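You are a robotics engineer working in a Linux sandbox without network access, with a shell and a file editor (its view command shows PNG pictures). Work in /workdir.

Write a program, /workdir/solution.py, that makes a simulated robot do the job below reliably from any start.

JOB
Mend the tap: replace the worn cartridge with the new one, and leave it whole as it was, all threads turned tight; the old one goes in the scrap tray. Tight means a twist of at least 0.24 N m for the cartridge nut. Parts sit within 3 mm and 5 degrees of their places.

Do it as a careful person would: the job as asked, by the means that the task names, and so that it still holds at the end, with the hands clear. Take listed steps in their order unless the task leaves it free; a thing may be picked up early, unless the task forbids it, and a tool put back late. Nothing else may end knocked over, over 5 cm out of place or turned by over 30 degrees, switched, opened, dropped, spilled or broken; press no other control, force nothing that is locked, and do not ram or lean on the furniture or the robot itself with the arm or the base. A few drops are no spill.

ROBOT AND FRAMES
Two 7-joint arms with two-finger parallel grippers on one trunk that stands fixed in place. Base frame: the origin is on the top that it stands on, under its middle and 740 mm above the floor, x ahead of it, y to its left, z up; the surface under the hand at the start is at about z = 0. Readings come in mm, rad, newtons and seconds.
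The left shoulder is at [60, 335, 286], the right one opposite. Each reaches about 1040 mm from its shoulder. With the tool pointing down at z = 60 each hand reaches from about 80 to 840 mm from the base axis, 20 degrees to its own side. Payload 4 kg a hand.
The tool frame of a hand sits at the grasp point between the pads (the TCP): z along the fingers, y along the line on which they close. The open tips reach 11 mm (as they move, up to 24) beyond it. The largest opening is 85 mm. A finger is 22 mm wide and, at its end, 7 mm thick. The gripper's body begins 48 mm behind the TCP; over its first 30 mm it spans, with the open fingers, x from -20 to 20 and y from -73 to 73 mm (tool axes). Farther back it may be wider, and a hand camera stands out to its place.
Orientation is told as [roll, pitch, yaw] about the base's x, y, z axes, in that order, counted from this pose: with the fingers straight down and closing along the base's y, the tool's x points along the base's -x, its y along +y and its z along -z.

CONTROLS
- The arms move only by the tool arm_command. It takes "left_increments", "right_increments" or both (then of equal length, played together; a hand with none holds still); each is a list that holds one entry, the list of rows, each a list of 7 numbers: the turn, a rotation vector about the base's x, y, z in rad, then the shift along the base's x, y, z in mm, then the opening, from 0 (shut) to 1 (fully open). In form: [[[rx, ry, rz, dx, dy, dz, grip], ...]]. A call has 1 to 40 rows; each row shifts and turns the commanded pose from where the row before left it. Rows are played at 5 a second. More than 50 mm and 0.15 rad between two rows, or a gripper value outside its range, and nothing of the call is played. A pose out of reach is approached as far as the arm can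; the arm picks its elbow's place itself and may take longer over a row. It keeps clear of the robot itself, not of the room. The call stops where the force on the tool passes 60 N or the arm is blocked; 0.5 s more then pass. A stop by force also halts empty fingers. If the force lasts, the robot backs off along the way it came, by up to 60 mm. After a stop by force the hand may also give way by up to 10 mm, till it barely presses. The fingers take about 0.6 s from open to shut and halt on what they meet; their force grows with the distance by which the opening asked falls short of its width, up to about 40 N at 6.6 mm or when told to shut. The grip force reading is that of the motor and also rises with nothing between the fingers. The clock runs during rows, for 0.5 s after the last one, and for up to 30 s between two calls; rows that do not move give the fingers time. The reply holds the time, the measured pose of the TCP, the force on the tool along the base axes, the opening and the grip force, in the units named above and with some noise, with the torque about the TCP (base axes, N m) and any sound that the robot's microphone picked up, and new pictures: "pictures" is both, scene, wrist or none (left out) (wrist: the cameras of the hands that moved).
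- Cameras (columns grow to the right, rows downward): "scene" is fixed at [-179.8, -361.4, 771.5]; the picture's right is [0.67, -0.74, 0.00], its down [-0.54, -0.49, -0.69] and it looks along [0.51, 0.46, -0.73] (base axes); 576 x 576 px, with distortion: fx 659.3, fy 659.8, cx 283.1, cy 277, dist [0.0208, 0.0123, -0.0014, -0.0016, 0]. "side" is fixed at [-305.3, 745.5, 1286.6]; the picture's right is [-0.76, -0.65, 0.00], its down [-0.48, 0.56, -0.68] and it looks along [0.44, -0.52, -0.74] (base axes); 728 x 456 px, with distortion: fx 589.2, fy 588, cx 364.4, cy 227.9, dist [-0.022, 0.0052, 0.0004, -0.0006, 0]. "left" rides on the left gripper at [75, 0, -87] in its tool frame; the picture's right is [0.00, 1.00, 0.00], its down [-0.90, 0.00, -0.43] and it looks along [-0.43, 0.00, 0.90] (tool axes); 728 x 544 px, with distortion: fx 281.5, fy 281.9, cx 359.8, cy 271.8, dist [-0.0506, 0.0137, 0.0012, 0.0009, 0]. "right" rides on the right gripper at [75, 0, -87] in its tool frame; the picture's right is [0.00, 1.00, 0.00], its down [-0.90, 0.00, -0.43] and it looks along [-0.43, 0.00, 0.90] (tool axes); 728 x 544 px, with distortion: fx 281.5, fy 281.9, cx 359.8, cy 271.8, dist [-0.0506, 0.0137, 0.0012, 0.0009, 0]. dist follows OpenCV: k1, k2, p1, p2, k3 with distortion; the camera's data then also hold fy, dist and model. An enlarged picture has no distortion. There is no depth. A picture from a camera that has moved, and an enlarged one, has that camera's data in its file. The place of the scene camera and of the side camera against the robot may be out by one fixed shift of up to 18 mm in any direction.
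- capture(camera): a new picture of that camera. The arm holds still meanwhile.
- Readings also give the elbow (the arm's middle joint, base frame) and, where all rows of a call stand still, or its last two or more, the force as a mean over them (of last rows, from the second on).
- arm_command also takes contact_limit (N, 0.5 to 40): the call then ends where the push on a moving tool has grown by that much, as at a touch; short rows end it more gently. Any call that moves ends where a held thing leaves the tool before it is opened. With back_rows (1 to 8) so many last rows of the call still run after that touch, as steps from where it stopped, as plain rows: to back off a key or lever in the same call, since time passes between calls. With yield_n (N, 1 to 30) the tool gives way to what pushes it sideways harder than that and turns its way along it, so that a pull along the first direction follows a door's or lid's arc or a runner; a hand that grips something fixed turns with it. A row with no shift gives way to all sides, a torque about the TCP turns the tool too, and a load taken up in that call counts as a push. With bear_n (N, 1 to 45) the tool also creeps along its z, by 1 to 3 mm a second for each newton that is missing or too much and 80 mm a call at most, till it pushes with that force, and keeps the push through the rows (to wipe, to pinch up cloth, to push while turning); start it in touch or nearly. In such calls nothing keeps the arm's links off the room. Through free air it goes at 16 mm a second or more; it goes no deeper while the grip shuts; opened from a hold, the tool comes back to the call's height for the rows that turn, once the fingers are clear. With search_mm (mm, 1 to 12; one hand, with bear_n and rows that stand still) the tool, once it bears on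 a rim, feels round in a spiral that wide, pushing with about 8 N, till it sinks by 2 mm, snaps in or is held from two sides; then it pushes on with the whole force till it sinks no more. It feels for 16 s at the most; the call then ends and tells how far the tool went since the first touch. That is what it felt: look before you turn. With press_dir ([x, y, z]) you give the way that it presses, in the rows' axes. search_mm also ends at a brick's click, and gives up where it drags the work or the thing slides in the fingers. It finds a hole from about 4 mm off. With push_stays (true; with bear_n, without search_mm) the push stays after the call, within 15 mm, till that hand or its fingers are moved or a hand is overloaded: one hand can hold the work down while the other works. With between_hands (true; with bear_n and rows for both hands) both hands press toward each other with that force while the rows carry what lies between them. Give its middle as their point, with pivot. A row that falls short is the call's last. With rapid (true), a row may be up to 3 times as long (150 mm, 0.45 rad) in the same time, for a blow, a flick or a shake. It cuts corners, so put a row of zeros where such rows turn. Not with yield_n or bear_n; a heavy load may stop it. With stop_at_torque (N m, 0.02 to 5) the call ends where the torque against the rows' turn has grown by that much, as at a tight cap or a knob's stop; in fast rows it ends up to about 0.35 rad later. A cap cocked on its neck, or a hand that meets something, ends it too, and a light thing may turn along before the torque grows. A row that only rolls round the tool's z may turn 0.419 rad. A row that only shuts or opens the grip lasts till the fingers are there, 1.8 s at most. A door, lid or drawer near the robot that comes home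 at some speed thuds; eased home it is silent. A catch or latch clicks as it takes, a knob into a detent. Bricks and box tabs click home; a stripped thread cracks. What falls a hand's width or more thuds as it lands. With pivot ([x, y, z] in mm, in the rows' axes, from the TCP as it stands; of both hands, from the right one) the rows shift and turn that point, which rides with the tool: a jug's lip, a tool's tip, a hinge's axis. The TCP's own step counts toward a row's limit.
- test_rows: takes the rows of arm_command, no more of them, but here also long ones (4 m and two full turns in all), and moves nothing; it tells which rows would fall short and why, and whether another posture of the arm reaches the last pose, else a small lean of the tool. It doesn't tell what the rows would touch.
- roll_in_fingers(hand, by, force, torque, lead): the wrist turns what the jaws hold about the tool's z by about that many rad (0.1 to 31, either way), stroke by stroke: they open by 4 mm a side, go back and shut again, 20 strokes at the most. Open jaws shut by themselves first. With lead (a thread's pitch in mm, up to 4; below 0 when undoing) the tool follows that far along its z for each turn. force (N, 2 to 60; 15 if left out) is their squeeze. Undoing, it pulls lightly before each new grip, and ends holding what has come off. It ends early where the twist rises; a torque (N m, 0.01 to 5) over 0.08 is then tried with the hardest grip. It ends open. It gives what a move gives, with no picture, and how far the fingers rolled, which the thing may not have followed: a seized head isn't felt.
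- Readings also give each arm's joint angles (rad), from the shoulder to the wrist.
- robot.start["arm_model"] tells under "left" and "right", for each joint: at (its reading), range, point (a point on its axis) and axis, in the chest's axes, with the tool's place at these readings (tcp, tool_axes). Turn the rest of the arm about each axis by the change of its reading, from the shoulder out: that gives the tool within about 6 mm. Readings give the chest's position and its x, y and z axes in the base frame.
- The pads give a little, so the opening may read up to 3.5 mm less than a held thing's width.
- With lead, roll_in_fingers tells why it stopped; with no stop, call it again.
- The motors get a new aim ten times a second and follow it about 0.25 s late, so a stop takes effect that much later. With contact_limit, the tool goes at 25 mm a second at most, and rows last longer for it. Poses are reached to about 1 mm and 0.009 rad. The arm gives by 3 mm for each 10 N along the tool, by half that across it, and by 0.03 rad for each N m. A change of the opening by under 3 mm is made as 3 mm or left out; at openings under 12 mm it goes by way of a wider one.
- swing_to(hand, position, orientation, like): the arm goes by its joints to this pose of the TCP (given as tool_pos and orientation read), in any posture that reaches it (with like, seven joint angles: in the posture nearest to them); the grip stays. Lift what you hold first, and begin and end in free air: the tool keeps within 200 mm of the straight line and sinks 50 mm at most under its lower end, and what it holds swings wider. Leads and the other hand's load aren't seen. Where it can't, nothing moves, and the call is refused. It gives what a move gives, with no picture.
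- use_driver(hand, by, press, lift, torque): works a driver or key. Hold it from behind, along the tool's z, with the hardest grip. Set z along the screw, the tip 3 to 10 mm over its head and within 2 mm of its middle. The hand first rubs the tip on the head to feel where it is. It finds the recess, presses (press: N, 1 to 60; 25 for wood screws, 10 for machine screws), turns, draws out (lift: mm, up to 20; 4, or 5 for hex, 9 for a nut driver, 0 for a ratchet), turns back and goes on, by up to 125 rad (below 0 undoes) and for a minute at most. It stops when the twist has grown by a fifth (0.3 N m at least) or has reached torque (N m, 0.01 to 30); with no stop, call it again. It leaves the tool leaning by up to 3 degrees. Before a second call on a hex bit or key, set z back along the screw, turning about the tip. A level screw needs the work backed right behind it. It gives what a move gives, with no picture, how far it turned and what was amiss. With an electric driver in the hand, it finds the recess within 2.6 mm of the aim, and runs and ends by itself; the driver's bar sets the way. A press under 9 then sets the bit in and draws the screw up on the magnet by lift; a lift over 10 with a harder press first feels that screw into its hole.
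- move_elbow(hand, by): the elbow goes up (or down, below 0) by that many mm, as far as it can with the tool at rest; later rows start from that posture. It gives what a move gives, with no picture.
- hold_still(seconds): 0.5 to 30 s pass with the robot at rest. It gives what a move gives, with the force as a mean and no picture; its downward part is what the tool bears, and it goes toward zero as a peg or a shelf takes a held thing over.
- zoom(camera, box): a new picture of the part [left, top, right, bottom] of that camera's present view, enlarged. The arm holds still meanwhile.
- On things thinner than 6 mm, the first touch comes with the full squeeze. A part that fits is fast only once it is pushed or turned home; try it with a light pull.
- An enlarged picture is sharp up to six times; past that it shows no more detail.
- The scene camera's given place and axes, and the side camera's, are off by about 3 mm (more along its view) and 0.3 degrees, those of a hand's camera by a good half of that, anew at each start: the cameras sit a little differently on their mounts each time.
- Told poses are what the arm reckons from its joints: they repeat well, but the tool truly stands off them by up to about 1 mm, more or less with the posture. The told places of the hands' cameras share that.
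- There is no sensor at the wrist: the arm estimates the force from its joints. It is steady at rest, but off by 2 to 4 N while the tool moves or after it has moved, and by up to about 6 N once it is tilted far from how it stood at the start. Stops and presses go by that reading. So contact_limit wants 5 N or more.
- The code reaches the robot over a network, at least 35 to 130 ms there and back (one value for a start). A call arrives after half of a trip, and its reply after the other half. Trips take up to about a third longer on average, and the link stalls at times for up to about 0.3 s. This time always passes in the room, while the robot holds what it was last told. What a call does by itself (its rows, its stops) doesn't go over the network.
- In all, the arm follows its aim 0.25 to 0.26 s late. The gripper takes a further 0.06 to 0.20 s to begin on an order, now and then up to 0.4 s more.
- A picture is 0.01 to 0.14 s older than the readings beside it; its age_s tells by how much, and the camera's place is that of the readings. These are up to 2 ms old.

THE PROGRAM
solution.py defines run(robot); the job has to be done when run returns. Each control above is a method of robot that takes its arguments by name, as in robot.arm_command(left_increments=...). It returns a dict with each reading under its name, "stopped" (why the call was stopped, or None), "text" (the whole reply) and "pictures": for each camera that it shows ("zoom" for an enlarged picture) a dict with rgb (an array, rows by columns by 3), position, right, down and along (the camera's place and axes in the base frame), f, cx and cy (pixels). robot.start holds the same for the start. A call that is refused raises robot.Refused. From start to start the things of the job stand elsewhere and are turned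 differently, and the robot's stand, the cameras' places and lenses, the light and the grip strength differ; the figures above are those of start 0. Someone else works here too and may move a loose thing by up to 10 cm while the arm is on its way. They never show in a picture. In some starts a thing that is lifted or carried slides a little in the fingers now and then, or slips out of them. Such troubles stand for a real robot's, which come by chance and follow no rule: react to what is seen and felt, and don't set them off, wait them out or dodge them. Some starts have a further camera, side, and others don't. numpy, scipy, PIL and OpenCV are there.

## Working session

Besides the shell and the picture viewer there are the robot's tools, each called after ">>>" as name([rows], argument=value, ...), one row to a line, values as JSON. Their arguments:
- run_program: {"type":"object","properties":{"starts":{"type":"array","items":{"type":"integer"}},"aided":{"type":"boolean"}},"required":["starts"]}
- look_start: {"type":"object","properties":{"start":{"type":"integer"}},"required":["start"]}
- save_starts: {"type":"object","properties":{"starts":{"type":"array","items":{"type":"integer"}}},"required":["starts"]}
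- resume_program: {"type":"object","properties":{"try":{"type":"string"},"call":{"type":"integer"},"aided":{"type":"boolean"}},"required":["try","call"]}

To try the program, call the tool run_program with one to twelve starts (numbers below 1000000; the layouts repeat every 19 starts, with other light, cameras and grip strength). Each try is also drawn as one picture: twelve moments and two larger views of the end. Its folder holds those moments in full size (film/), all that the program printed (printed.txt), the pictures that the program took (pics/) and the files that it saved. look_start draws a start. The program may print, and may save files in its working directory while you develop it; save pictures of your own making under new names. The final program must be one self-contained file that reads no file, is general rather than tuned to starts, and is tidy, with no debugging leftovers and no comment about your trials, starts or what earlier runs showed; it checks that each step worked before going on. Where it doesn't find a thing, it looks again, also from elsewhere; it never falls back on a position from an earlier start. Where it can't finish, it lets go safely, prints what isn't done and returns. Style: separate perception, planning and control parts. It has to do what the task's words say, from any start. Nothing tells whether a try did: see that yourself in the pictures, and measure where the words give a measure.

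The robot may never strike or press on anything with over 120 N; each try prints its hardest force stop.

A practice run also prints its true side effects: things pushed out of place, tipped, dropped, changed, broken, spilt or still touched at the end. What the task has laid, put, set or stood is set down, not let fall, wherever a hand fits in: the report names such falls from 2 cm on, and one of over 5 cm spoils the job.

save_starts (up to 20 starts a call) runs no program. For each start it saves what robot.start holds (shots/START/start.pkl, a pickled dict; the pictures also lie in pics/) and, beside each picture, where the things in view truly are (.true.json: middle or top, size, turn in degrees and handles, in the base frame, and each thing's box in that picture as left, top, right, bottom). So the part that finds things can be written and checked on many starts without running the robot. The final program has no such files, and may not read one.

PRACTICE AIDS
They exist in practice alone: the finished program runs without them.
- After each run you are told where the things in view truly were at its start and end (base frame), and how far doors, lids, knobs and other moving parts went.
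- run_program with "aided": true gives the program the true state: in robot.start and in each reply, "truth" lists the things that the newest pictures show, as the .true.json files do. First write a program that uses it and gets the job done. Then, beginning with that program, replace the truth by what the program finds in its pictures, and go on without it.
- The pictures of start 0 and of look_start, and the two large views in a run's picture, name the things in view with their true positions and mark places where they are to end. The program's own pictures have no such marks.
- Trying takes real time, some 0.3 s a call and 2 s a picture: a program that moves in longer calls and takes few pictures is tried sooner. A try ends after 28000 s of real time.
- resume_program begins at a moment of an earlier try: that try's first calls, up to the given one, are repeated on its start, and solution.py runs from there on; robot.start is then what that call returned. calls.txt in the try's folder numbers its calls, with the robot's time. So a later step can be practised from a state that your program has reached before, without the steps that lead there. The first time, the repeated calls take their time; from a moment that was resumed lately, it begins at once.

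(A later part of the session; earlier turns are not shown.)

```bash
cd /workdir; cat src/40_plan.py
```

```text
# ======================================================================================
# Planning: what the arm reaches, what is in the way, and how to take hold of a part
# ======================================================================================

STAND_OFF = 60
JAW_GAP = 16
LEANS = 0.3, 0.75, 0.9, 1.03, 1.11, 1.19, 1.27, 1.35   # rad that the hand may lean to let go of a tipped part
PITCHES = np.radians([*range(-165, 181, 15), -129, -113, 113, 129])
DRAG_OPENING = 14
DETOURS = [(turned, outward) for outward in (0, -80, 80, -160) for turned in (0.5, 0, 1)]

# A grasp is the hand's pose in the part's frame, with the mm that the hand keeps in reserve
# and the `gap` by which the jaws open wider; a load is a part with its pose in the hand.
Grasp = namedtuple("Grasp", "pose width reserve pitch cost gap", defaults=(0, 0, JAW_GAP))
Load = namedtuple("Load", "part pose")

# A target is an upright pose for a part. Where it may also be let go of tipped, to topple
# by itself, `tipping` gives the cost of that from the angle.
Target = namedtuple("Target", "pose cost tipping", defaults=(0, None))


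def righting_cost(tip):
    """A part that is tipped by more than about a rad no longer falls on its foot."""
    return 8 * tip + 50 * max(0, tip - 0.88)


def laying_cost(tip):
    return 0.3 * tip


def leaning_cost(lean):
    return np.inf if lean > LEANS[-1] + 0.03 else 1.5 * lean + 3 * max(0, lean - 1.05)


def line(a, b, step=15.0):
    """Poses on the straight way from a to b, without a."""
    distance, angle = apart(a, b)
    count = max(1, int(np.ceil(max(distance / step, angle / 0.12))))
    shift, rotation = b[:3, 3] - a[:3, 3], rotation_between(a, b)
    return [nudged(a, a[:3, 3], shift * k / count, rotation * k / count) for k in range(1, count + 1)]


def backed(T, by):
    return T @ pose((0, 0, -by))


def lean_of(T):
    """The rotation vector that tips a hand from straight down to how it stands."""
    axis = np.cross(-EZ, T[:3, 2])
    return unit(axis) * np.arctan2(norm(axis), -T[2, 2])


class Reach:
    """A rough model of one arm, with its elbow up. It keeps away from the ground-plan points
    in `other_arm` and from the `barred` poses, which it has turned out not to reach."""

    def __init__(self, start, side):
        model = start["arm_model"][side]
        joints = np.array(model["point"])
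        self.shoulder = joints[1] + start["chest position"]
        self.upper, self.fore, self.hand = norm(np.diff([*joints[1::2], model["tcp"]], axis=0))
        self.sense = np.sign(model["axis"][0][2])
        self.other_arm, self.barred = np.zeros((0, 2)), []

    def forearm(self, T):
        """The wrist's place, and the forearm's direction toward it."""
        span = T[:3, 3] - self.hand * T[:3, 2] - self.shoulder
        stretch, azimuth = norm(span), np.arctan2(span[1], span[0])
        cosine = (self.fore ** 2 + stretch ** 2 - self.upper ** 2) / (2 * self.fore * stretch)
        rise = np.arcsin(span[2] / stretch) - np.arccos(np.clip(cosine, -1, 1))
        return self.shoulder + span, np.r_[np.cos(rise) * np.array([np.cos(azimuth), np.sin(azimuth)]), np.sin(rise)]

    def posture(self, T):
        """The arm's stretch, the azimuth of its plane, and the wrist's bend and roll."""
        wrist, forearm = self.forearm(T)
        span = wrist - self.shoulder
        stretch, azimuth = norm(span), np.arctan2(span[1], span[0])
        hinge = np.cross(forearm, T[:3, 2])
        bend = np.arctan2(norm(hinge), forearm @ T[:3, 2])
        if hinge[1] * np.cos(azimuth) < hinge[0] * np.sin(azimuth):
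            bend = -bend
        return stretch, azimuth, bend, np.arctan2(hinge @ T[:3, 0], -hinge @ T[:3, 1])

    def strain(self, T):
        """How awkward the pose is for the arm; endless where it is out of reach."""
        stretch, _, bend, roll = self.posture(T)
        if not (252 < stretch < self.upper + self.fore - 10 and 0.1 < bend < 1.98 and abs(roll) < 2.65):
            return np.inf
        elbow_room = self.elbow_room(T)
        if elbow_room < 0 or any(alike(T, B, 12, 0.25) for B in self.barred):
            return np.inf
        return (0.3 * (roll / 2.65) ** 4 + (max(0, 330 - stretch, stretch - 640, 60 - elbow_room) / 100) ** 2
                + 2 * (stretch < 268 or bend < 0.25))

    def gap_to_other_arm(self, points):
        """How much nearer to the other arm a wrist over each of the points may come."""
        return np.min(norm(points[:, None, :2] - self.other_arm), 1, initial=1e3) - 135

    def elbow_room(self, T):
        return self.gap_to_other_arm(carry(T, [(0, 0, -170), (0, 0, -self.hand)])).min()

    def polar(self, T):
        """The pose as radius, azimuth and height about the shoulder, unwrapped yaw and lean."""
        x, y = T[:2, 3] - self.shoulder[:2]
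        lean = lean_of(T)
        yaw = yaw_of(pose(axes=turn(-lean, 1) @ T[:3, :3]))
        _, azimuth, _, roll = self.posture(T)
        about = azimuth + np.pi + roll
        return np.r_[np.hypot(x, y), np.arctan2(y, x), T[2, 3], about + wrap(yaw - about), lean]

    def from_polar(self, c):
        at = np.r_[self.shoulder[:2] + c[0] * np.array([np.cos(c[1]), np.sin(c[1])]), c[2]]
        return pose(at, turn(c[4:], 1) @ turn(EZ, c[3]) @ DOWN)

    def over(self, at, roll):
        """The hand pointing down at a place, with the wrist at that roll."""
        x, y = at[:2] - self.shoulder[:2]
        return hand_down(at, np.arctan2(y, x) + np.pi + roll)

    def arc(self, a, b):
        """Poses from a to b round the shoulder, turning the way that the wrist can."""
        return self.sweep(self.polar(a), self.polar(b))

    def sweep(self, ca, cb):
        gaps = np.abs(cb - ca)
        length = norm(gaps[:3] * (1, max(ca[0], cb[0]), 1))
        count = max(1, int(np.ceil(max(length / 38, (gaps[3] + norm(gaps[4:])) / 0.138))))
        return [self.from_polar(c) for c in np.linspace(ca, cb, count + 1)[1:]]

    def detour(self, a, b, turned, outward):
        """The arc bent outward in its middle, where that share of the hand's turn is done."""
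        ca, cb = self.polar(a), self.polar(b)
        if (turned, outward) == DETOURS[0]:
            return self.sweep(ca, cb)
        via = (ca + cb) / 2
        via[0] += outward
        via[3:] = ca[3:] + turned * (cb[3:] - ca[3:])
        via[3] += (0.5 - turned) * (cb[1] - ca[1])
        return self.sweep(ca, via) + self.sweep(via, cb)


class World:
    """Where the things are believed to be."""

    def __init__(self):
        self.places = {shape: pose() for shape in (TRUNK, *ARM_FEET)}
        self.table = TableMap()

    def others(self, *but):
        return [(shape, T) for shape, T in self.places.items() if shape not in but]

    def distance(self, points, but=(), cap=32.0):
        """How far each point is from the nearest thing, up to cap."""
        gaps = np.full(len(points), cap)
        centre = points.mean(0)
        spread = norm(points - centre).max()
        for shape, T in self.others(*but):
            if norm(carry(T, shape.middle) - centre) < spread + shape.radius + cap:
                own = carry(inverse(T), points)
                near = np.flatnonzero(np.all(np.abs(own - shape.middle) < shape.size / 2 + cap, 1))
                if len(near):
                    gaps[near] = np.minimum(gaps[near], shape.distance(own[near]))
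        return gaps

    def clearance(self, shape, T, but=()):
        points = carry(T, shape.skin)
        return min(self.distance(points, but).min(), (points[:, 2] - self.table.height(points)).min())

    def overlaps(self, part, T):
        points = carry(T, part.skin)
        return min(self.distance(points, [part]).min(), points[:, 2].min()) < -3.5

    def slides(self, part, shift):
        """Whether the part can slide by the shift without meeting anything or going over an edge."""
        T = self.places[part]
        level = carry(T, part.skin)[:, 2].min()
        under = carry(T, part.pivot) * (1, 1, 0) + shift + circle_edge(18, level - 3, 14)[:, :3]
        gaps = [self.clearance(part, S, [part]) for S in line(raised(T, 3), shifted(T, shift + 3 * EZ), 8)]
        return min(gaps) > -1 and (level < 10 or self.distance(under, [part]).max() < 0)

    def resting_places(self, middle):
        """Points all over the table and what is on it, where a small part could lie."""
        places = middle + lattice(ticks_within(650, 6), ticks_within(650, 6), [12])
        places[:, 2] += self.table.height(places)
        for shape, top in TOPS:
            if shape in self.places:
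                on_top = carry(inverse(self.places[shape]), places * (1, 1, 0) + (top - 1) * EZ)
                places[shape.distance(on_top) < 0, 2] = top + 12
        return places[places[:, 2] < 80]

    def at_rest(self, part, T):
        """A fitted pose made to rest just on the level that it is close to, and upright if it nearly is."""
        for level in (*self.levels_near(T[:3, 3]), part.seat):
            if tilt_of(T) < (0.04 if level == part.seat else 0.06) and abs(level - T[2, 3]) < 1.4:
                return upright(np.r_[T[:2, 3], level], yaw_of(T))
            rise = level - carry(T, part.skin)[:, 2].min()
            if 0 < rise < 3.5 and level != part.seat:
                return raised(T, rise)
        return T

    def levels_near(self, spot):
        """The heights on which a part near the spot could have come to rest."""
        levels = {0.0}
        for shape, top in TOPS:
            if shape in self.places:
                if shape.distance(carry(inverse(self.places[shape]), np.r_[spot[:2], top])) < 25:
                    levels.add(top)
        return sorted(levels)


@functools.lru_cache(maxsize=None)
def grasps_of(part):
    grasps = []
    for grip in part.grips:
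        for spin, pitch in itertools.product(grip.spins, PITCHES):
            axes = turn(EZ, spin) @ turn(EY, pitch) @ DOWN
            at = grip.height * EZ - axes[:, 2] * (tip_reach(grip.width) - grip.bite)
            grasp = Grasp(pose(at, axes), grip.width, 2.5, abs(pitch), grip.cost)
            grasps += [grasp, grasp._replace(reserve=0.8, cost=grip.cost + 0.8, gap=JAW_GAP / 2)]
    return grasps


class Planner:
    def __init__(self, world, reach):
        self.world, self.reach = world, reach

    def room(self, T, opening, load=None, but=()):
        """The least gap between the hand, with its load and its forearm, and the things round it."""
        shapes = [(shape, T) for shape in gripper(round(opening))]
        if load:
            shapes.append((load.part, T @ load.pose))
        wrist, along = self.reach.forearm(T)
        forearm = self.world.distance(spaced(wrist, wrist - 240 * along, 40), but, 85.0).min() - 50
        return min(forearm, *(self.world.clearance(shape, S, but) for shape, S in shapes))

    def routes(self, start, goal, opening, load=None):
        """Free ways up, over and down from start to goal: the direct one first, then detours,
        and at last those that leave out the way straight up or the way straight down."""
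        margins = [min(15, self.room(T, opening, load) - 2) for T in (start, goal)]
        elbow_room = min(25, *map(self.reach.elbow_room, (start, goal))) - 2

        def free(path, margin):
            return (min(map(self.reach.elbow_room, path)) >= elbow_room
                    and all(self.room(T, opening, load) >= margin for T in path[::2] + path[1::2]))

        def rises(T, margin):
            for z in np.arange(max(start[2, 3], goal[2, 3]), 480, 25):
                rise = line(T, raised(T, z - T[2, 3]), 30)
                T = rise[-1] if free(rise, min(margin, 5)) else T
                yield T

        ups, downs = (list(rises(T, margin)) for T, margin in zip((start, goal), margins))
        for ends in ((ups, downs), (itertools.repeat(start), downs), (ups, itertools.repeat(goal))):
            for detour in DETOURS:
                for a, b in zip(*ends):
                    over = self.reach.detour(a, b, *detour)
                    if free(over, min(margins)):
                        yield line(start, a, 30) + over + line(b, goal, 30)
                        break

    def way_out(self, hand, opening, load):
        """The hand's pose once it has drawn its load clear: straight up or else back along the tool."""
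        lifted = [raised(hand, STAND_OFF), backed(hand, 1.5 * STAND_OFF)]
        near = self.world.clearance(load.part, hand @ load.pose, [load.part])
        for out in lifted:
            if np.isfinite(self.reach.strain(out)) and all(
                    self.room(T, opening, None, [load.part]) > 2
                    and self.world.clearance(load.part, T @ load.pose, [load.part]) > min(near, 0) - 4
                    for T in line(hand, out, 20)):
                return out
        return None

    def tightness(self, part, T, grasp):
        """How cramped it is to take or leave the part at pose T; endless where it can't be done."""
        hand, wide = T @ grasp.pose, grasp.width + grasp.gap
        least = np.inf
        for opening in (wide, grasp.width):
            tips, rest = (self.world.clearance(shape, hand, [part]) for shape in gripper(round(opening)))
            if min(tips, rest) < grasp.reserve:
                return np.inf
            least = min(least, rest, 2 * self.world.clearance(gripper(round(opening))[0], raised(hand, 6), [part]))
        hover = backed(hand, STAND_OFF)
        least = min(least, *(self.room(S, wide, None, [part]) for S in line(hand, hover, 15)))
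        if (least < grasp.reserve or np.isinf(self.reach.strain(hover))
                or self.way_out(hand, grasp.width, Load(part, inverse(grasp.pose))) is None):
            return np.inf
        return 2 * max(0, 1 - least / 16) ** 2 + max(0, 6 - least) / 2

    def awkwardness(self, hand):
        cost = leaning_cost(np.arccos(np.clip(-hand[2, 2], -1, 1)))
        return cost if np.isinf(cost) else cost + self.reach.strain(hand)

    def placings(self, part, grasp, targets):
        """The (cost, target) pairs that the arm reaches with this grasp, the cheapest first."""
        ways = tippings(part, grasp, targets[0].tipping) if targets else []
        options = ((target.pose @ tipped, target.cost + cost) for target in targets for tipped, cost in ways)
        costs = ((cost + self.awkwardness(T @ grasp.pose), T) for T, cost in options)
        return sorted((c for c in costs if np.isfinite(c[0])), key=lambda c: c[0])

    def placing(self, part, grasp, targets, bound=np.inf):
        """The best (cost, target) for a part in this grasp, or None if none beats the bound."""
        best = None
        for cost, T in self.placings(part, grasp, targets)[:60]:
            if cost >= bound:
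                break
            cost += self.tightness(part, T, grasp._replace(gap=JAW_GAP))
            if cost < bound:
                best, bound = (cost, T), cost
        return best

    def grasp(self, part, T, targets, pitch=np.pi):
        """The best grasp of the part at pose T that also takes it to one of the targets."""
        if not targets:
            return None
        grasps = [off_the_ground(part, T, g) for g in grasps_of(part) if g.pitch <= pitch and (T @ g.pose)[2, 2] < -0.3]
        cheapest = min(targets, key=lambda target: target.cost)

        def least_to_come(grasp):
            if cheapest.tipping is None:
                return cheapest.cost + leaning_cost(grasp.pitch)
            return cheapest.cost + min(leaning_cost(lean) + cheapest.tipping(grasp.pitch - lean)
                                       for lean in np.minimum(LEANS, grasp.pitch))

        ranked = [(g.cost + self.awkwardness(T @ g.pose), least_to_come(g), g) for g in grasps]
        best, bound = None, np.inf
        for cost, to_come, grasp in sorted(ranked, key=lambda r: r[0] + r[1]):
            if cost + to_come >= bound - 0.08:
                break
            cost += self.tightness(part, T, grasp) if fits_the_jaws(part, grasp) else np.inf
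            placing = cost + to_come < bound - 0.08 and self.placing(part, grasp, targets, bound - cost)
            if placing:
                best, bound = grasp, cost + placing[0]
        return best

    def parking(self, part, tap):
        """Targets for the part to stand on new spots of the table near the tap, with room to work round them."""
        ticks = ticks_within(500, 20)
        spots = tap[:3, 3] + lattice(ticks, ticks, [0])
        ground, shoulder = self.world.table.free_radius(spots), self.reach.shoulder[:2]
        low, high = (self.world.distance(spots + z * EZ, [part], 120.0) for z in (19, 110))
        high = np.minimum(high, self.reach.gap_to_other_arm(spots) + 20)
        room = np.min([ground, low, high], 0)
        if part in self.world.places:
            room[norm(spots - self.world.places[part][:3, 3]) < 50] = 0
        radius = norm(spots[:, :2] - shoulder)
        cramped = (np.minimum(ground + 30, high) < 65) | (low < 20) | (np.abs(radius - 490) > 215)
        cramped = cv2.filter2D(cramped.reshape(len(ticks), -1) * 1.0, -1, disc(6) / disc(6).sum()).ravel()
        past_trunk = norm(np.linspace(shoulder, spots[:, :2], 12)).min(0)
        costs = ((norm(spots - tap[:3, 3]) / 380) ** 2 + 4 * np.maximum(1 - room / 100, 0) ** 2 + 6 * cramped
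                 + np.maximum(0, np.maximum(340 - radius, radius - 600)) / 80 + np.maximum(0, 150 - past_trunk) / 50)
        chosen = []
        for i in np.argsort(costs):
            if (len(chosen) < 8 and room[i] > 45 and 285 < radius[i] < 690
                    and all(norm(spots[i] - spots[k]) > 50 for k in chosen)):
                chosen.append(i)
        targets = [(upright(spots[i], yaw), costs[i]) for i in chosen for yaw in np.arange(12) * np.pi / 6]
        rooms = [self.world.clearance(part, raised(T, 18), [part]) for T, _ in targets]
        return [Target(T, cost, righting_cost) for (T, cost), gap in zip(targets, rooms) if gap > 17 and self.roomy(part, T)]

    def roomy(self, part, T):
        points = carry(T, part.skin)
        return self.world.table.free_radius(points).min() > 20 and self.world.distance(points, [part]).min() > 25

    def drags(self, part, targets):
        """Strokes, as the hand's first pose and its shift, in which the fingertips bear on a part
        and draw it to where it can be taken to one of the targets."""
        T = self.world.places[part]

        def free(a, b):
            return (np.isfinite(self.awkwardness(b))
                    and all(self.room(S, DRAG_OPENING, None, [part]) > 3 for S in line(a, b)))

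        hands = [hand for hand in touches(part, T) if free(hand, backed(hand, STAND_OFF)) and free(hand, hand)]
        hands.sort(key=self.awkwardness)
        for length in (60, 30, 100):
            shifts = [length * turn(EZ, a)[:, 0] for a in np.arange(16) * np.pi / 8]
            shifts.sort(key=lambda shift: -self.world.clearance(part, shifted(T, shift + 25 * EZ), [part]))
            for shift in (shift for shift in shifts if self.world.slides(part, shift)):
                hand = next((hand for hand in hands if free(hand, shifted(hand, shift))), None)
                if hand is not None and self.grasp(part, shifted(T, 0.75 * shift), targets):
                    yield hand, shift

    def scrapping(self):
        """Targets for the worn cartridge in the tray."""
        tray = self.world.places[TRAY]
        return [Target(tray @ upright((x, y, TRAY_FLOOR), yaw), np.hypot(x, y) / 60, laying_cost)
                for x in (0, -28, 28) for y in (0, -14, 14) for yaw in np.arange(8) * np.pi / 4]

    def viewpoints(self, point, height, count):
        """Free hand poses from which the camera sees the point from different sides."""
        options = []
        for roll in np.arange(-2.4, 2.5, 0.4):
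            spots = (point + (dx, dy, height + dz) for dz in (0, 50, 110)
                     for dx, dy in ((0, 0), (60, 0), (-60, 0), (0, 60), (0, -60), (110, 0), (-110, 0)))
            for T in (self.reach.over(at, roll) for at in spots):
                eye = carry(T, MOUNT[:3, 3])
                ahead = carry(inverse(T), point)
                if (ahead[0] > -0.3 * ahead[2] and np.isfinite(self.reach.strain(T)) and self.room(T, WIDEST) > 20
                        and not screened(point[None], eye, [(s, S) for s, S in self.world.others()
                                                            if s in (SPOUT, BODY, SLAB)]).any()):
                    options.append((T, unit(eye - point)))
                    break
        chosen = options[len(options) // 2:][:1]
        while 0 < len(chosen) < min(count, len(options)):
            chosen.append(max(options, key=lambda o: min(norm(o[1] - c[1]) for c in chosen)))
        return sorted((T for T, _ in chosen), key=lambda T: self.reach.posture(T)[3])

    def high_poses(self, radii, rolls):
        """Free poses high over the table, at these distances from the shoulder."""
        poses = [self.reach.from_polar([radius, azimuth, 380, azimuth + np.pi + roll, 0, 0, 0])
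                 for radius in radii for azimuth in ticks_within(1.55, 0.3) for roll in rolls]
        return [T for T in poses if np.isfinite(self.reach.strain(T)) and self.room(T, WIDEST) > 20]

    def lookout(self, visited):
        """The high pose that is farthest from the visited ones."""
        def novelty(T):
            return min(norm(carry(T, (-60, 0, 0)) - carry(S, (-60, 0, 0))) for S in visited)

        return max(self.high_poses((300, 420, 540), (-2, 0, 2)), key=novelty, default=None)

    def perches(self):
        """High poses in which the upper arm stands upright, the farthest from the other arm first."""
        return sorted(self.high_poses([310], [0]), key=lambda T: abs(self.reach.polar(T)[1]) - self.reach.elbow_room(T) / 100)

    def restings(self, start, busy, gain):
        """Where an idle hand at start can swing to be farther from the busy points by `gain`, the farthest first."""
        radius, azimuth, z, yaw = self.reach.polar(start)[:4]
        elbow_room = min(40, self.reach.elbow_room(start))

        def distance(T):
            arm = spaced(self.reach.shoulder, T[:3, 3], 40)
            return min(norm(arm[-3:, None, :2] - busy[:, :2]).min(), 450)

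        options = []
        for way in (1, -1):
            for swing in way * np.arange(0.15, 2.0, 0.15):
                T = self.reach.from_polar([radius, azimuth + swing, z, yaw + swing, 0, 0, 0])
                if abs(azimuth + swing) > 2 or self.room(T, WIDEST) < 30 or self.reach.elbow_room(T) < elbow_room:
                    break
                if distance(T) > distance(start) + gain:
                    options.append((5 * abs(swing) - distance(T), T))
        return [T for _, T in sorted(options, key=lambda option: option[0])]


def lowest(hand, opening):
    """How low the hand comes while the jaws open from a grip."""
    pieces = gripper(round(opening)) + gripper(round(opening + JAW_GAP))
    return hand[2, 3] + min((piece.skin @ hand[2, :3]).min() for piece in pieces)


def touches(part, T):
    """The poses in which the hand has its fingertips on top of the part, over its pivot."""
    points, centre = carry(T, part.skin), carry(T, part.pivot)
    top = np.r_[centre[:2], points[norm(points[:, :2] - centre[:2]) < 25, 2].max()]
    for spin, pitch in itertools.product(FACETS, np.radians(np.arange(-60, 61, 20))):
        axes = turn(EZ, spin) @ turn(EY, pitch) @ DOWN
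        tips = gripper(DRAG_OPENING)[0].skin @ axes.T
        yield pose(top - tips[tips[:, 2] < tips[:, 2].min() + 0.5].mean(0), axes)


def off_the_ground(part, T, grasp):
    """The grasp moved up till the hand clears what the part lies on; it costs a poorer hold."""
    hand = T @ grasp.pose
    lack = max(0, carry(T, part.skin)[:, 2].min() + grasp.reserve + 0.1 - lowest(hand, grasp.width))
    return grasp._replace(pose=inverse(T) @ raised(hand, lack), cost=grasp.cost + (lack / 20 if lack < 10 else np.inf))


def tippings(part, grasp, tipping):
    """(pose, cost) pairs for letting go of a part, in its target's frame: tipped where that's allowed
    and spares the hand from leaning too far, and as low as the part and the hand let it."""
    if tipping is None:
        return [(pose(), 0)]
    lean, options = lean_of(grasp.pose), []
    for tip in {max(0, norm(lean) - most) for most in LEANS}:
        T = nudged(pose(), part.pivot, 0, -unit(lean) * tip)
        T = raised(T, -carry(T, part.skin)[:, 2].min())
        fall = max(0, 2.7 - lowest(T @ grasp.pose, grasp.width))
        if fall < 18 and carry(T, part.pivot)[2] + fall < part.pivot[2] + 30:
            options.append((raised(T, fall), tipping(tip) + fall / 10))
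    return options


def fits_the_jaws(part, grasp):
    """Whether the pads are all of the hand that touches the part."""
    points = carry(inverse(grasp.pose), part.skin)
    tips, rest = gripper(round(grasp.width + 4))
    return tips.distance(points).min() > 0.8 and rest.distance(points).min() > 3


def choose_side(start, places):
    """The arm for which the places lie best."""
    def worst(side):
        radii = [norm(p[:2] - Reach(start, side).shoulder[:2]) for p in places]
        return max(max(0.6 * (320 - r), r - 580) for r in radii)

    return min(("right", "left"), key=worst)
```

```bash
cd /workdir; cat src/50_control.py; sed -n 1,300p src/60_task.py
```

```text
# ======================================================================================
# Control: one arm with its hand and its camera
# ======================================================================================

class Mishap(Exception):
    """A step went wrong in a way that a new try may mend."""


class Stuck(Exception):
    """The job can't go on."""


class Arm:
    def __init__(self, robot, side):
        self.robot, self.side = robot, side
        self.reading = robot.start
        self.reach = Reach(robot.start, side)
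        self.grip = 1.0
        self.load = None
        self.snapped = False
        picture = robot.start["pictures"][side]
        self.slant, self.balance = pose(), white_balance(picture)
        self.lens = Camera(picture, self.slant)
        self.bias = pose()
        self.first_view = self.view(picture)

    def read(self, name):
        return np.asarray(self.reading[f"{self.side}_{name}"], float)

    @property
    def opening(self):
        return float(np.clip(self.read("gripper_width"), 0, WIDEST))

    @property
    def holding(self):
        """Whether there is a load, and the fingers are as far apart as it would keep them."""
        return bool(self.load) and self.opening > 0.55 * min(grip.width for grip in self.load.part.grips)

    @property
    def twisted(self):
        """Whether the upper arm has rolled over backward, which leaves the shoulder near its stops."""
        return abs(self.read("joint angles")[2]) > 1.9

    @property
    def told(self):
        return pose(self.read("tool_pos"), Rotation.from_euler("xyz", self.read("orientation")).as_matrix() @ DOWN)

    @property
    def pose(self):
        """The tool's pose, in the same reckoning as the camera's latest picture."""
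        return self.told @ self.bias

    def view(self, picture):
        view = View(picture, self.slant, self.balance, self.opening)
        self.bias = inverse(self.told) @ view.hand
        return view

    def look(self):
        return self.view(self.robot.capture(camera=self.side)["pictures"][self.side])

    def look_at(self, point, radius):
        self.lens.place(self.pose @ MOUNT @ self.slant)
        reply = self.robot.zoom(camera=self.side, box=self.lens.box_round(point, radius))
        return self.view(reply["pictures"]["zoom"])

    def call(self, control, **arguments):
        """Runs a control and gives the reason why it stopped, if it did."""
        try:
            self.reading = getattr(self.robot, control)(**arguments)
        except self.robot.Refused as refusal:
            raise Mishap(f"{control} was refused: {refusal}") from refusal
        for sound in re.findall(r"\b(snap|pop)\b", self.reading["text"]):
            self.snapped = sound == "snap"
        return self.reading["stopped"]

    def rows(self, steps):
        return [[*map(float, step), self.grip] for step in steps]

    def play(self, steps, **options):
        """Plays steps of turn and shift with the present grip."""
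        rows, stop = self.rows(steps), None
        while not self.load or self.holding:
            if stop or not rows:
                return stop
            stop = self.call("arm_command", **{f"{self.side}_increments": [rows[:40]]}, **options)
            rows = rows[40:]
        raise Mishap(f"the {self.load.part.name} has slipped out of the fingers")

    def steps_along(self, path):
        return [np.r_[rotation_between(a, b), b[:3, 3] - a[:3, 3]] for a, b in zip([self.pose, *path], path)]

    def reaches(self, path):
        """Asks the robot, without moving, whether the arm would get through the poses."""
        rows = self.rows(self.steps_along(path[::-1 - len(path) // 41][::-1]))
        try:
            return "fall short" not in self.robot.test_rows(**{f"{self.side}_increments": [rows]})["text"]
        except self.robot.Refused:
            return False

    def feel(self, path, **options):
        """Follows the poses, and tells whether something stopped the hand on the way."""
        return self.play(self.steps_along(path), **options)

    def follow(self, path, **options):
        """Follows the poses to their end; where the arm is blocked, it draws back the way it came."""
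        poses = [self.pose, *path]
        stop = self.feel(path, **options)
        if stop and "blocked" in stop:
            nearest = np.argmin([np.dot(apart(self.pose, T), (1, 200)) for T in poses])
            self.feel(line(self.pose, poses[max(0, nearest - 3)]))
        if not stop and 6 < apart(self.pose, path[-1])[0] < 25:
            stop = self.feel(line(self.pose, path[-1]), **options)
        distance, angle = apart(self.pose, path[-1])
        if stop or distance > 6 or angle > 0.06:
            raise Mishap(stop or f"the hand ended {distance:.0f} mm and {angle:.2f} rad from its aim")

    def go(self, goal, step=20.0, **options):
        self.follow(line(self.pose, goal, step), **options)

    def settle(self, goal):
        """Takes up what is left between the hand and a goal close by."""
        for _ in range(2):
            distance, angle = apart(self.pose, goal)
            if distance > 0.35 or angle > 0.007:
                self.go(goal, 4)

    def straighten(self):
        """In free air, brings an elbow that stands out sideways up into the plane of the arm."""
        joints, sense = self.read("joint angles"), self.reach.sense
        if abs(joints[2]) > 0.9:
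            goal = self.reach.over(self.pose[:3, 3], sense * np.clip(joints[6], -2.3, 2.3))
            _, azimuth, bend, roll = self.reach.posture(goal)
            self.call("swing_to", hand=self.side, position=goal[:3, 3].tolist(), orientation=[0, 0, yaw_of(goal)],
                      like=[sense * azimuth, 0.1, 0, joints[3], 0, bend, sense * roll])

    def raise_elbow(self):
        """Brings an elbow that has strayed to the side back up, where it is clear of the room."""
        azimuth = self.reach.posture(self.pose)[1]
        if abs((self.read("elbow") - self.reach.shoulder) @ turn(EZ, azimuth)[:, 1]) > 110:
            self.call("move_elbow", hand=self.side, by=300)

    def jaws(self, opening):
        self.grip = float(np.clip(opening / WIDEST, 0, 1))
        self.play([np.zeros(6)])

    def let_go(self, opening):
        self.load = None
        self.jaws(opening)

    def press(self, force):
        """Pushes slowly straight down till it takes that force."""
        self.feel(line(self.pose, raised(self.pose, -6 - 0.6 * force), 1.2), contact_limit=force)

    def drag(self, shift):
        """Moves sideways while bearing down lightly on what the fingertips touch."""
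        steps = self.steps_along(line(self.pose, shifted(self.pose, shift), 4))
        self.play([np.zeros(6)] * 6 + steps, bear_n=8, press_dir=[0, 0, -1])

    def roll(self, angle, pitch=0.0, pace=0.2, **options):
        """Rolls the hand about its own axis, anticlockwise as seen from behind, following a thread of
        that pitch. At up to 0.2 rad a row the wrist does this alone; faster, the elbow swings out."""
        count = int(np.ceil(abs(angle) / pace))
        twist = -self.pose[:3, 2] * angle / max(count, 1)
        return self.play([np.r_[twist, twist * pitch / (2 * np.pi)]] * count, **options)


# ======================================================================================
# The job
# ======================================================================================

TRIES = 10
SURE = 0.35           # the support from which a fit is believed where the part is expected
FOUND = 0.47          # and where it is searched for
NUT_TORQUE = 0.5      # N m, well over what counts as tight
SNAP_FORCES = 22, 27, 34   # N, tried in turn to push the dome cover and the lever home
STROKE = 4 * np.pi / 3     # rad that the hand turns the nut back with one grip
ENTRY = {NEW: 38, NUT: 17.3, DOME: 14, LEVER: 11.3}   # mm over its seat where a part first meets the tap
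MOST_SKEW = {NEW: 6.5, LEVER: 3.3}   # degrees; the cartridge's pegs keep it nearer than its dots can show
STANDS_PROUD = {NEW: 2.5, NUT: 7.5, DOME: 5, LEVER: 6}  # mm over its seat where it may come to rest unpushed


class Mender:
    def __init__(self, robot):
        self.robot = robot
        self.world = World()
        self.arms = {side: Arm(robot, side) for side in ("left", "right")}
        self.work_with("right")
        self.tap = None
        self.panorama = []
        self.surveyed = {}
        self.lost = {}
        self.nut_turns = 0

    def work_with(self, side):
        self.arm = self.arms[side]
        self.idle = next(arm for arm in self.arms.values() if arm is not self.arm)
        self.planner = Planner(self.world, self.arm.reach)

    def steps(self):
        return [("find the tap, the tray and the new cartridge", self.survey),
                ("take off the lever", lambda: self.put_aside(LEVER)),
                ("take off the dome cover", lambda: self.put_aside(DOME)),
                ("unscrew the nut", lambda: self.put_aside(NUT)),
                ("put the worn cartridge in the scrap tray", self.scrap),
                ("put in the new cartridge", lambda: self.put_on(NEW)),
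                ("screw the nut tight", self.fasten),
                ("push on the dome cover", lambda: self.put_on(DOME)),
                ("push on the lever", lambda: self.put_on(LEVER))]

    # ---- Getting about ----------------------------------------------------------------

    def travel(self, goal, *onward):
        """Takes the hand to the goal, if there is a way there and to the poses that come after it."""
        if self.arm.twisted and any(map(self.take_route, self.planner.perches()[:3])):
            self.arm.straighten()
        self.arm.raise_elbow()
        return self.take_route(goal, *onward)

    def take_route(self, goal, *onward):
        arm = self.arm
        for path in self.planner.routes(arm.pose, goal, arm.opening, arm.load):
            if arm.reaches([*path, *onward]):
                arm.follow(path)
                return True
        arm.reach.barred.append(goal)
        return False

    def make_way(self, *places, gain=40):
        """Swings the idle arm away from the tap and the places, where that gains it so many mm."""
        idle, places = self.idle, [self.tap[:3, 3], *places]
        busy = np.vstack([spaced(p, self.arm.reach.shoulder, 50) for p in places] + places)
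        self.mind(idle, self.arm)
        try:
            for goal in Planner(self.world, idle.reach).restings(idle.pose, busy, gain)[:4]:
                path = idle.reach.arc(idle.pose, goal)
                if idle.reaches(path):
                    idle.follow(path)
                    break
        finally:
            self.mind(self.arm, idle)

    def mind(self, moving, still):
        """Notes where one arm stands still, for the other to keep away from it."""
        self.world.places[OTHER_HAND] = still.pose
        moving.reach.other_arm = np.linspace(still.reach.shoulder, backed(still.pose, still.reach.hand)[:3, 3], 8)[:, :2]

    def persist(self, step):
        """Runs the step till it ends without a mishap."""
        self.arm.reach.barred.clear()
        for _ in range(TRIES):
            try:
                if step() is not False:
                    return
            except Mishap as mishap:
                print(f"Trying again: {mishap}.")
                self.recover()
        raise Stuck(f"it did not work in {TRIES} tries")

    def recover(self):
        """Leaves the hand empty and in free air; a part that was in it is to be looked for."""
        arm = self.arm
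        for _ in range(2):
            if arm.holding:
                try:
                    arm.feel(line(arm.pose, raised(arm.pose, np.clip(230 - arm.pose[2, 3], 1, STAND_OFF)), 10))
                    self.park(self.planner.parking(arm.load.part, self.tap))
                    return
                except Mishap as mishap:
                    print(f"Could not set it aside: {mishap}.")
        self.lower_load()
        if arm.load:
            self.lost[arm.load.part] = carry(arm.pose @ arm.load.pose, arm.load.part.pivot)
        arm.let_go(max(arm.opening + 8, 30))
        arm.feel(line(arm.pose, backed(arm.pose, np.clip(260 - arm.pose[2, 3], 1, STAND_OFF))))

    def lower_load(self):
        """Lowers what the hand holds till it rests on something."""
        arm = self.arm
        if arm.holding:
            drop = carry(arm.pose @ arm.load.pose, arm.load.part.skin)[:, 2].min()
            with contextlib.suppress(Mishap):
                arm.feel(line(arm.pose, raised(arm.pose, -drop), 3), contact_limit=7)

    # ---- Survey -----------------------------------------------------------------------

    def survey(self):
        views = [arm.first_view for arm in self.arms.values()]
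        for view in views:
            self.world.table.add(view)
        self.tap = find_tap(views)
        if self.tap is None:
            self.tap = self.explore(views, find_tap, "tap")
        self.place_tap(views)
        picture = self.robot.start["pictures"]["scene"]
        tray = find_box(TRAY, "red", [*views, View(picture, pose(), white_balance(picture))], [])
        places = [self.tap[:3, 3], *blue_spots(views)[:1]]
        if tray is not None:
            places.append(tray[:3, 3])
            self.world.table.leave_out(TRAY, tray)
        self.work_with(choose_side(self.robot.start, places))
        self.persist(lambda: self.rest_idle_arm(places))
        self.persist(self.circle_the_tap)
        self.place_tap(self.panorama)
        fixtures = {BLOCK: find_box(BLOCK, "wood", self.panorama, self.world.others()),
                    LEAFLET: find_leaflet(self.tap, self.panorama, self.world.others())}
        self.world.places.update({shape: T for shape, T in fixtures.items() if T is not None})
        self.find_tray(list(self.panorama))
        for shape, T in self.world.others(OTHER_HAND):
            self.world.table.leave_out(shape, T)
        self.surveyed, self.lost[NEW] = dict(self.world.places), None
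        self.persist(lambda: self.search(NEW))
        self.surveyed[NEW] = self.world.places[NEW]
        self.world.table.leave_out(NEW, self.world.places[NEW])

    def find_tray(self, views):
        self.world.places[TRAY] = self.explore(
            views, lambda views: find_box(TRAY, "red", views, self.world.others()), "scrap tray")

    def place_tap(self, views):
        self.world.places.update({SLAB: self.tap, BODY: self.tap})
        self.world.places.update({part: self.seat(part) for part in (WORN, NUT, DOME, LEVER)})
        self.world.places[SPOUT] = find_spout(self.tap, views)
        self.world.table.leave_out(SLAB, self.tap)

    def seat(self, part):
        return raised(self.tap, part.seat)

    def explore(self, views, find, name):
        """Adds views from new places over the table till `find` gives something."""
        for _ in range(10):
            found = find(views)
            if found is not None:
                return found
            goal = self.planner.lookout([view.hand for view in views])
            if goal is None:
                break
            if self.travel(goal):
                views.append(self.arm.look())
                self.world.table.add(views[-1])
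        raise Stuck(f"the {name} is nowhere to be seen")

    def map_round(self, T):
        for goal in self.planner.viewpoints(T[:3, 3] * (1, 1, 0), 270, 4):
            if self.travel(goal):
                self.world.table.add(self.arm.look())

    def rest_idle_arm(self, places):
        """Draws the idle arm in toward its shoulder and swings it away from the work as far as it sees room."""
        idle = self.idle
        idle.straighten()
        radius, azimuth, _, yaw = idle.reach.polar(idle.pose)[:4]
        idle.follow(idle.reach.arc(idle.pose, idle.reach.from_polar([min(radius, 280), azimuth, 440, yaw, 0, 0, 0])))
        for _ in range(4):
            self.world.table.add(idle.look())
            self.make_way(*places, gain=5)

    def circle_the_tap(self):
        """Turns the hand over the tap, high for the lie of the table and low for the lever's
        dots, which tell how the camera sits on the hand and just where the tap's axis is."""
        arm, sightings, panorama = self.arm, [], []
        dots = carry(self.seat(LEVER), LEVER.dots.mean(0))
        arm.go(raised(arm.pose, max(1, 350 - arm.pose[2, 3])), 30)
        arm.straighten()
        first = np.sign(arm.reach.posture(arm.pose)[3])
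        tour = [(330, roll) for roll in (2.4, 1.2, 0, -1.2, -2.4)] + [(225, roll) for roll in (-2.3, -0.8, 0.8, 2.3)]
        for z, roll in tour:
            goal = arm.reach.over(np.r_[dots[:2], z], first * roll)
            while np.isinf(arm.reach.strain(goal)) and goal[2, 3] > 230:
                goal = raised(goal, -10)
            if not panorama:
                arm.follow(arm.reach.arc(arm.pose, raised(goal, 20)))
            arm.follow(arm.reach.arc(arm.pose, goal))
            if z > 300:
                panorama.append(arm.look())
                self.world.table.add(panorama[-1])
            view = arm.look_at(dots, 25)
            sightings += [(view, pixels) for pixels, T in dot_pairs(view) if apart(T, self.seat(LEVER))[0] < 15][:1]
        if len(sightings) < 6:
            raise Mishap("the lever's dots don't show")
        arm.slant, axis, misfit = calibrate(sightings)
        if misfit > 0.6:
            raise Mishap("the views of the lever's dots disagree")
        for view in panorama:
            view.place(view.told @ arm.slant)
        slab = refine(SLAB, self.tap, panorama, self.world.others(SLAB), STANDING, np.eye(3), 5)
        self.tap, self.panorama = upright(np.r_[axis, 0], yaw_of(slab.pose)), panorama

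    # ---- Finding a part ---------------------------------------------------------------

    def look_at(self, part, T):
        return self.arm.look_at(carry(T, part.middle), part.radius + 10)

    def lose(self, part, why):
        self.lost[part] = carry(self.world.places.pop(part), part.pivot)
        raise Mishap(why)

    def sight(self, part, standing=True):
        """Fits the part where it is believed to be, from where the hand is; else it is lost."""
        T, others = self.world.places[part], self.world.others(part)
        views = [self.look_at(part, T)]
        fit = (locate_standing if standing and tilt_of(T) < 1e-3 else locate_near)(part, T, views, others)
        if fit.support < SURE:
            self.lose(part, f"the {part.name} is not where it was")
        return nearest_alike(part, fit.pose, T)

    def search(self, part):
        """Looks for a lost part at one likely spot after the other."""
        last, tried = self.lost[part], []
        self.arm.jaws(WIDEST)
        if last is not None and norm(last[:2] - self.tap[:2, 3]) < 30 and last[2] > 85:
            if self.examine(part, self.seat(part)[:3, 3] + part.pivot, part.seat + np.arange(0, 42, 3.0)):
                return
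        for spot in self.likely_spots(part, last):
            if all(norm(spot[:2] - other[:2]) > 12 for other in tried):
                tried.append(spot)
                levels = self.world.levels_near(spot)
                if self.examine(part, np.r_[spot[:2], levels[-1] + 15], levels):
                    return
        raise Mishap(f"the {part.name} was not found")

    def likely_spots(self, part, last):
        """Where the part was last; then what has changed since the survey, as seen from the places
        of the survey and at last from others."""
        if last is None:
            yield from blue_spots(self.panorama)[:2]
        elif last[2] < 70:
            yield last
        known = [(shape, T) for shape, T in (*self.world.others(), *self.surveyed.items())
                 if isinstance(shape, Part) and shape is not part or shape in (BODY, SPOUT)]
        pairs = []
        for least, views in ((0.1, self.panorama[::2]), (0.04, self.panorama[1::2])):
            pairs += [(before, self.arm.look()) for before in views if self.travel(before.hand)]
            latest = [now for _, now in pairs]
            moved, places = self.moved_tray(latest), self.world.resting_places(self.tap[:3, 3])
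            yield from blue_spots(latest)[:1] if part is NEW else []
            yield from changed_spots(pairs, known + moved, places, least)
        visited = [view.hand for view in self.panorama]
        for _ in range(4):
            visited.append(self.planner.lookout(visited))
            if visited[-1] is None:
                break
            if self.travel(visited[-1]):
                now = self.arm.look()
                before = min(self.panorama, key=lambda view: norm(view.eye - now.eye))
                yield from changed_spots([(before, now)], self.world.others(), places, 0.12)[:2]

    def moved_tray(self, views):
        """Notes where the views show the tray; lists its walls if they have moved since the survey."""
        T, before = find_box(TRAY, "red", views, self.world.others(TRAY)), self.surveyed[TRAY]
        if T is None or apart(T, before)[0] < 3 and abs(wrap(yaw_of(T) - yaw_of(before), np.pi)) < 0.04:
            return []
        self.world.places[TRAY] = T
        return [(TRAY_WALLS, T)]

    def examine(self, part, spot, levels):
        """Looks at a spot from several sides; tells whether the part lies there, and notes how."""
        views = []
        self.make_way(spot)
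        for goal in self.planner.viewpoints(spot, 130, 3):
            if self.travel(goal):
                views.append(self.arm.look_at(spot, part.radius + 28))
        if len(views) < 2:
            return False
        T, support = locate_anyhow(part, spot, levels, views, self.world.others(part))
        if support < FOUND or (T[2, 3] < 80 and self.world.overlaps(part, T)):
            return False
```

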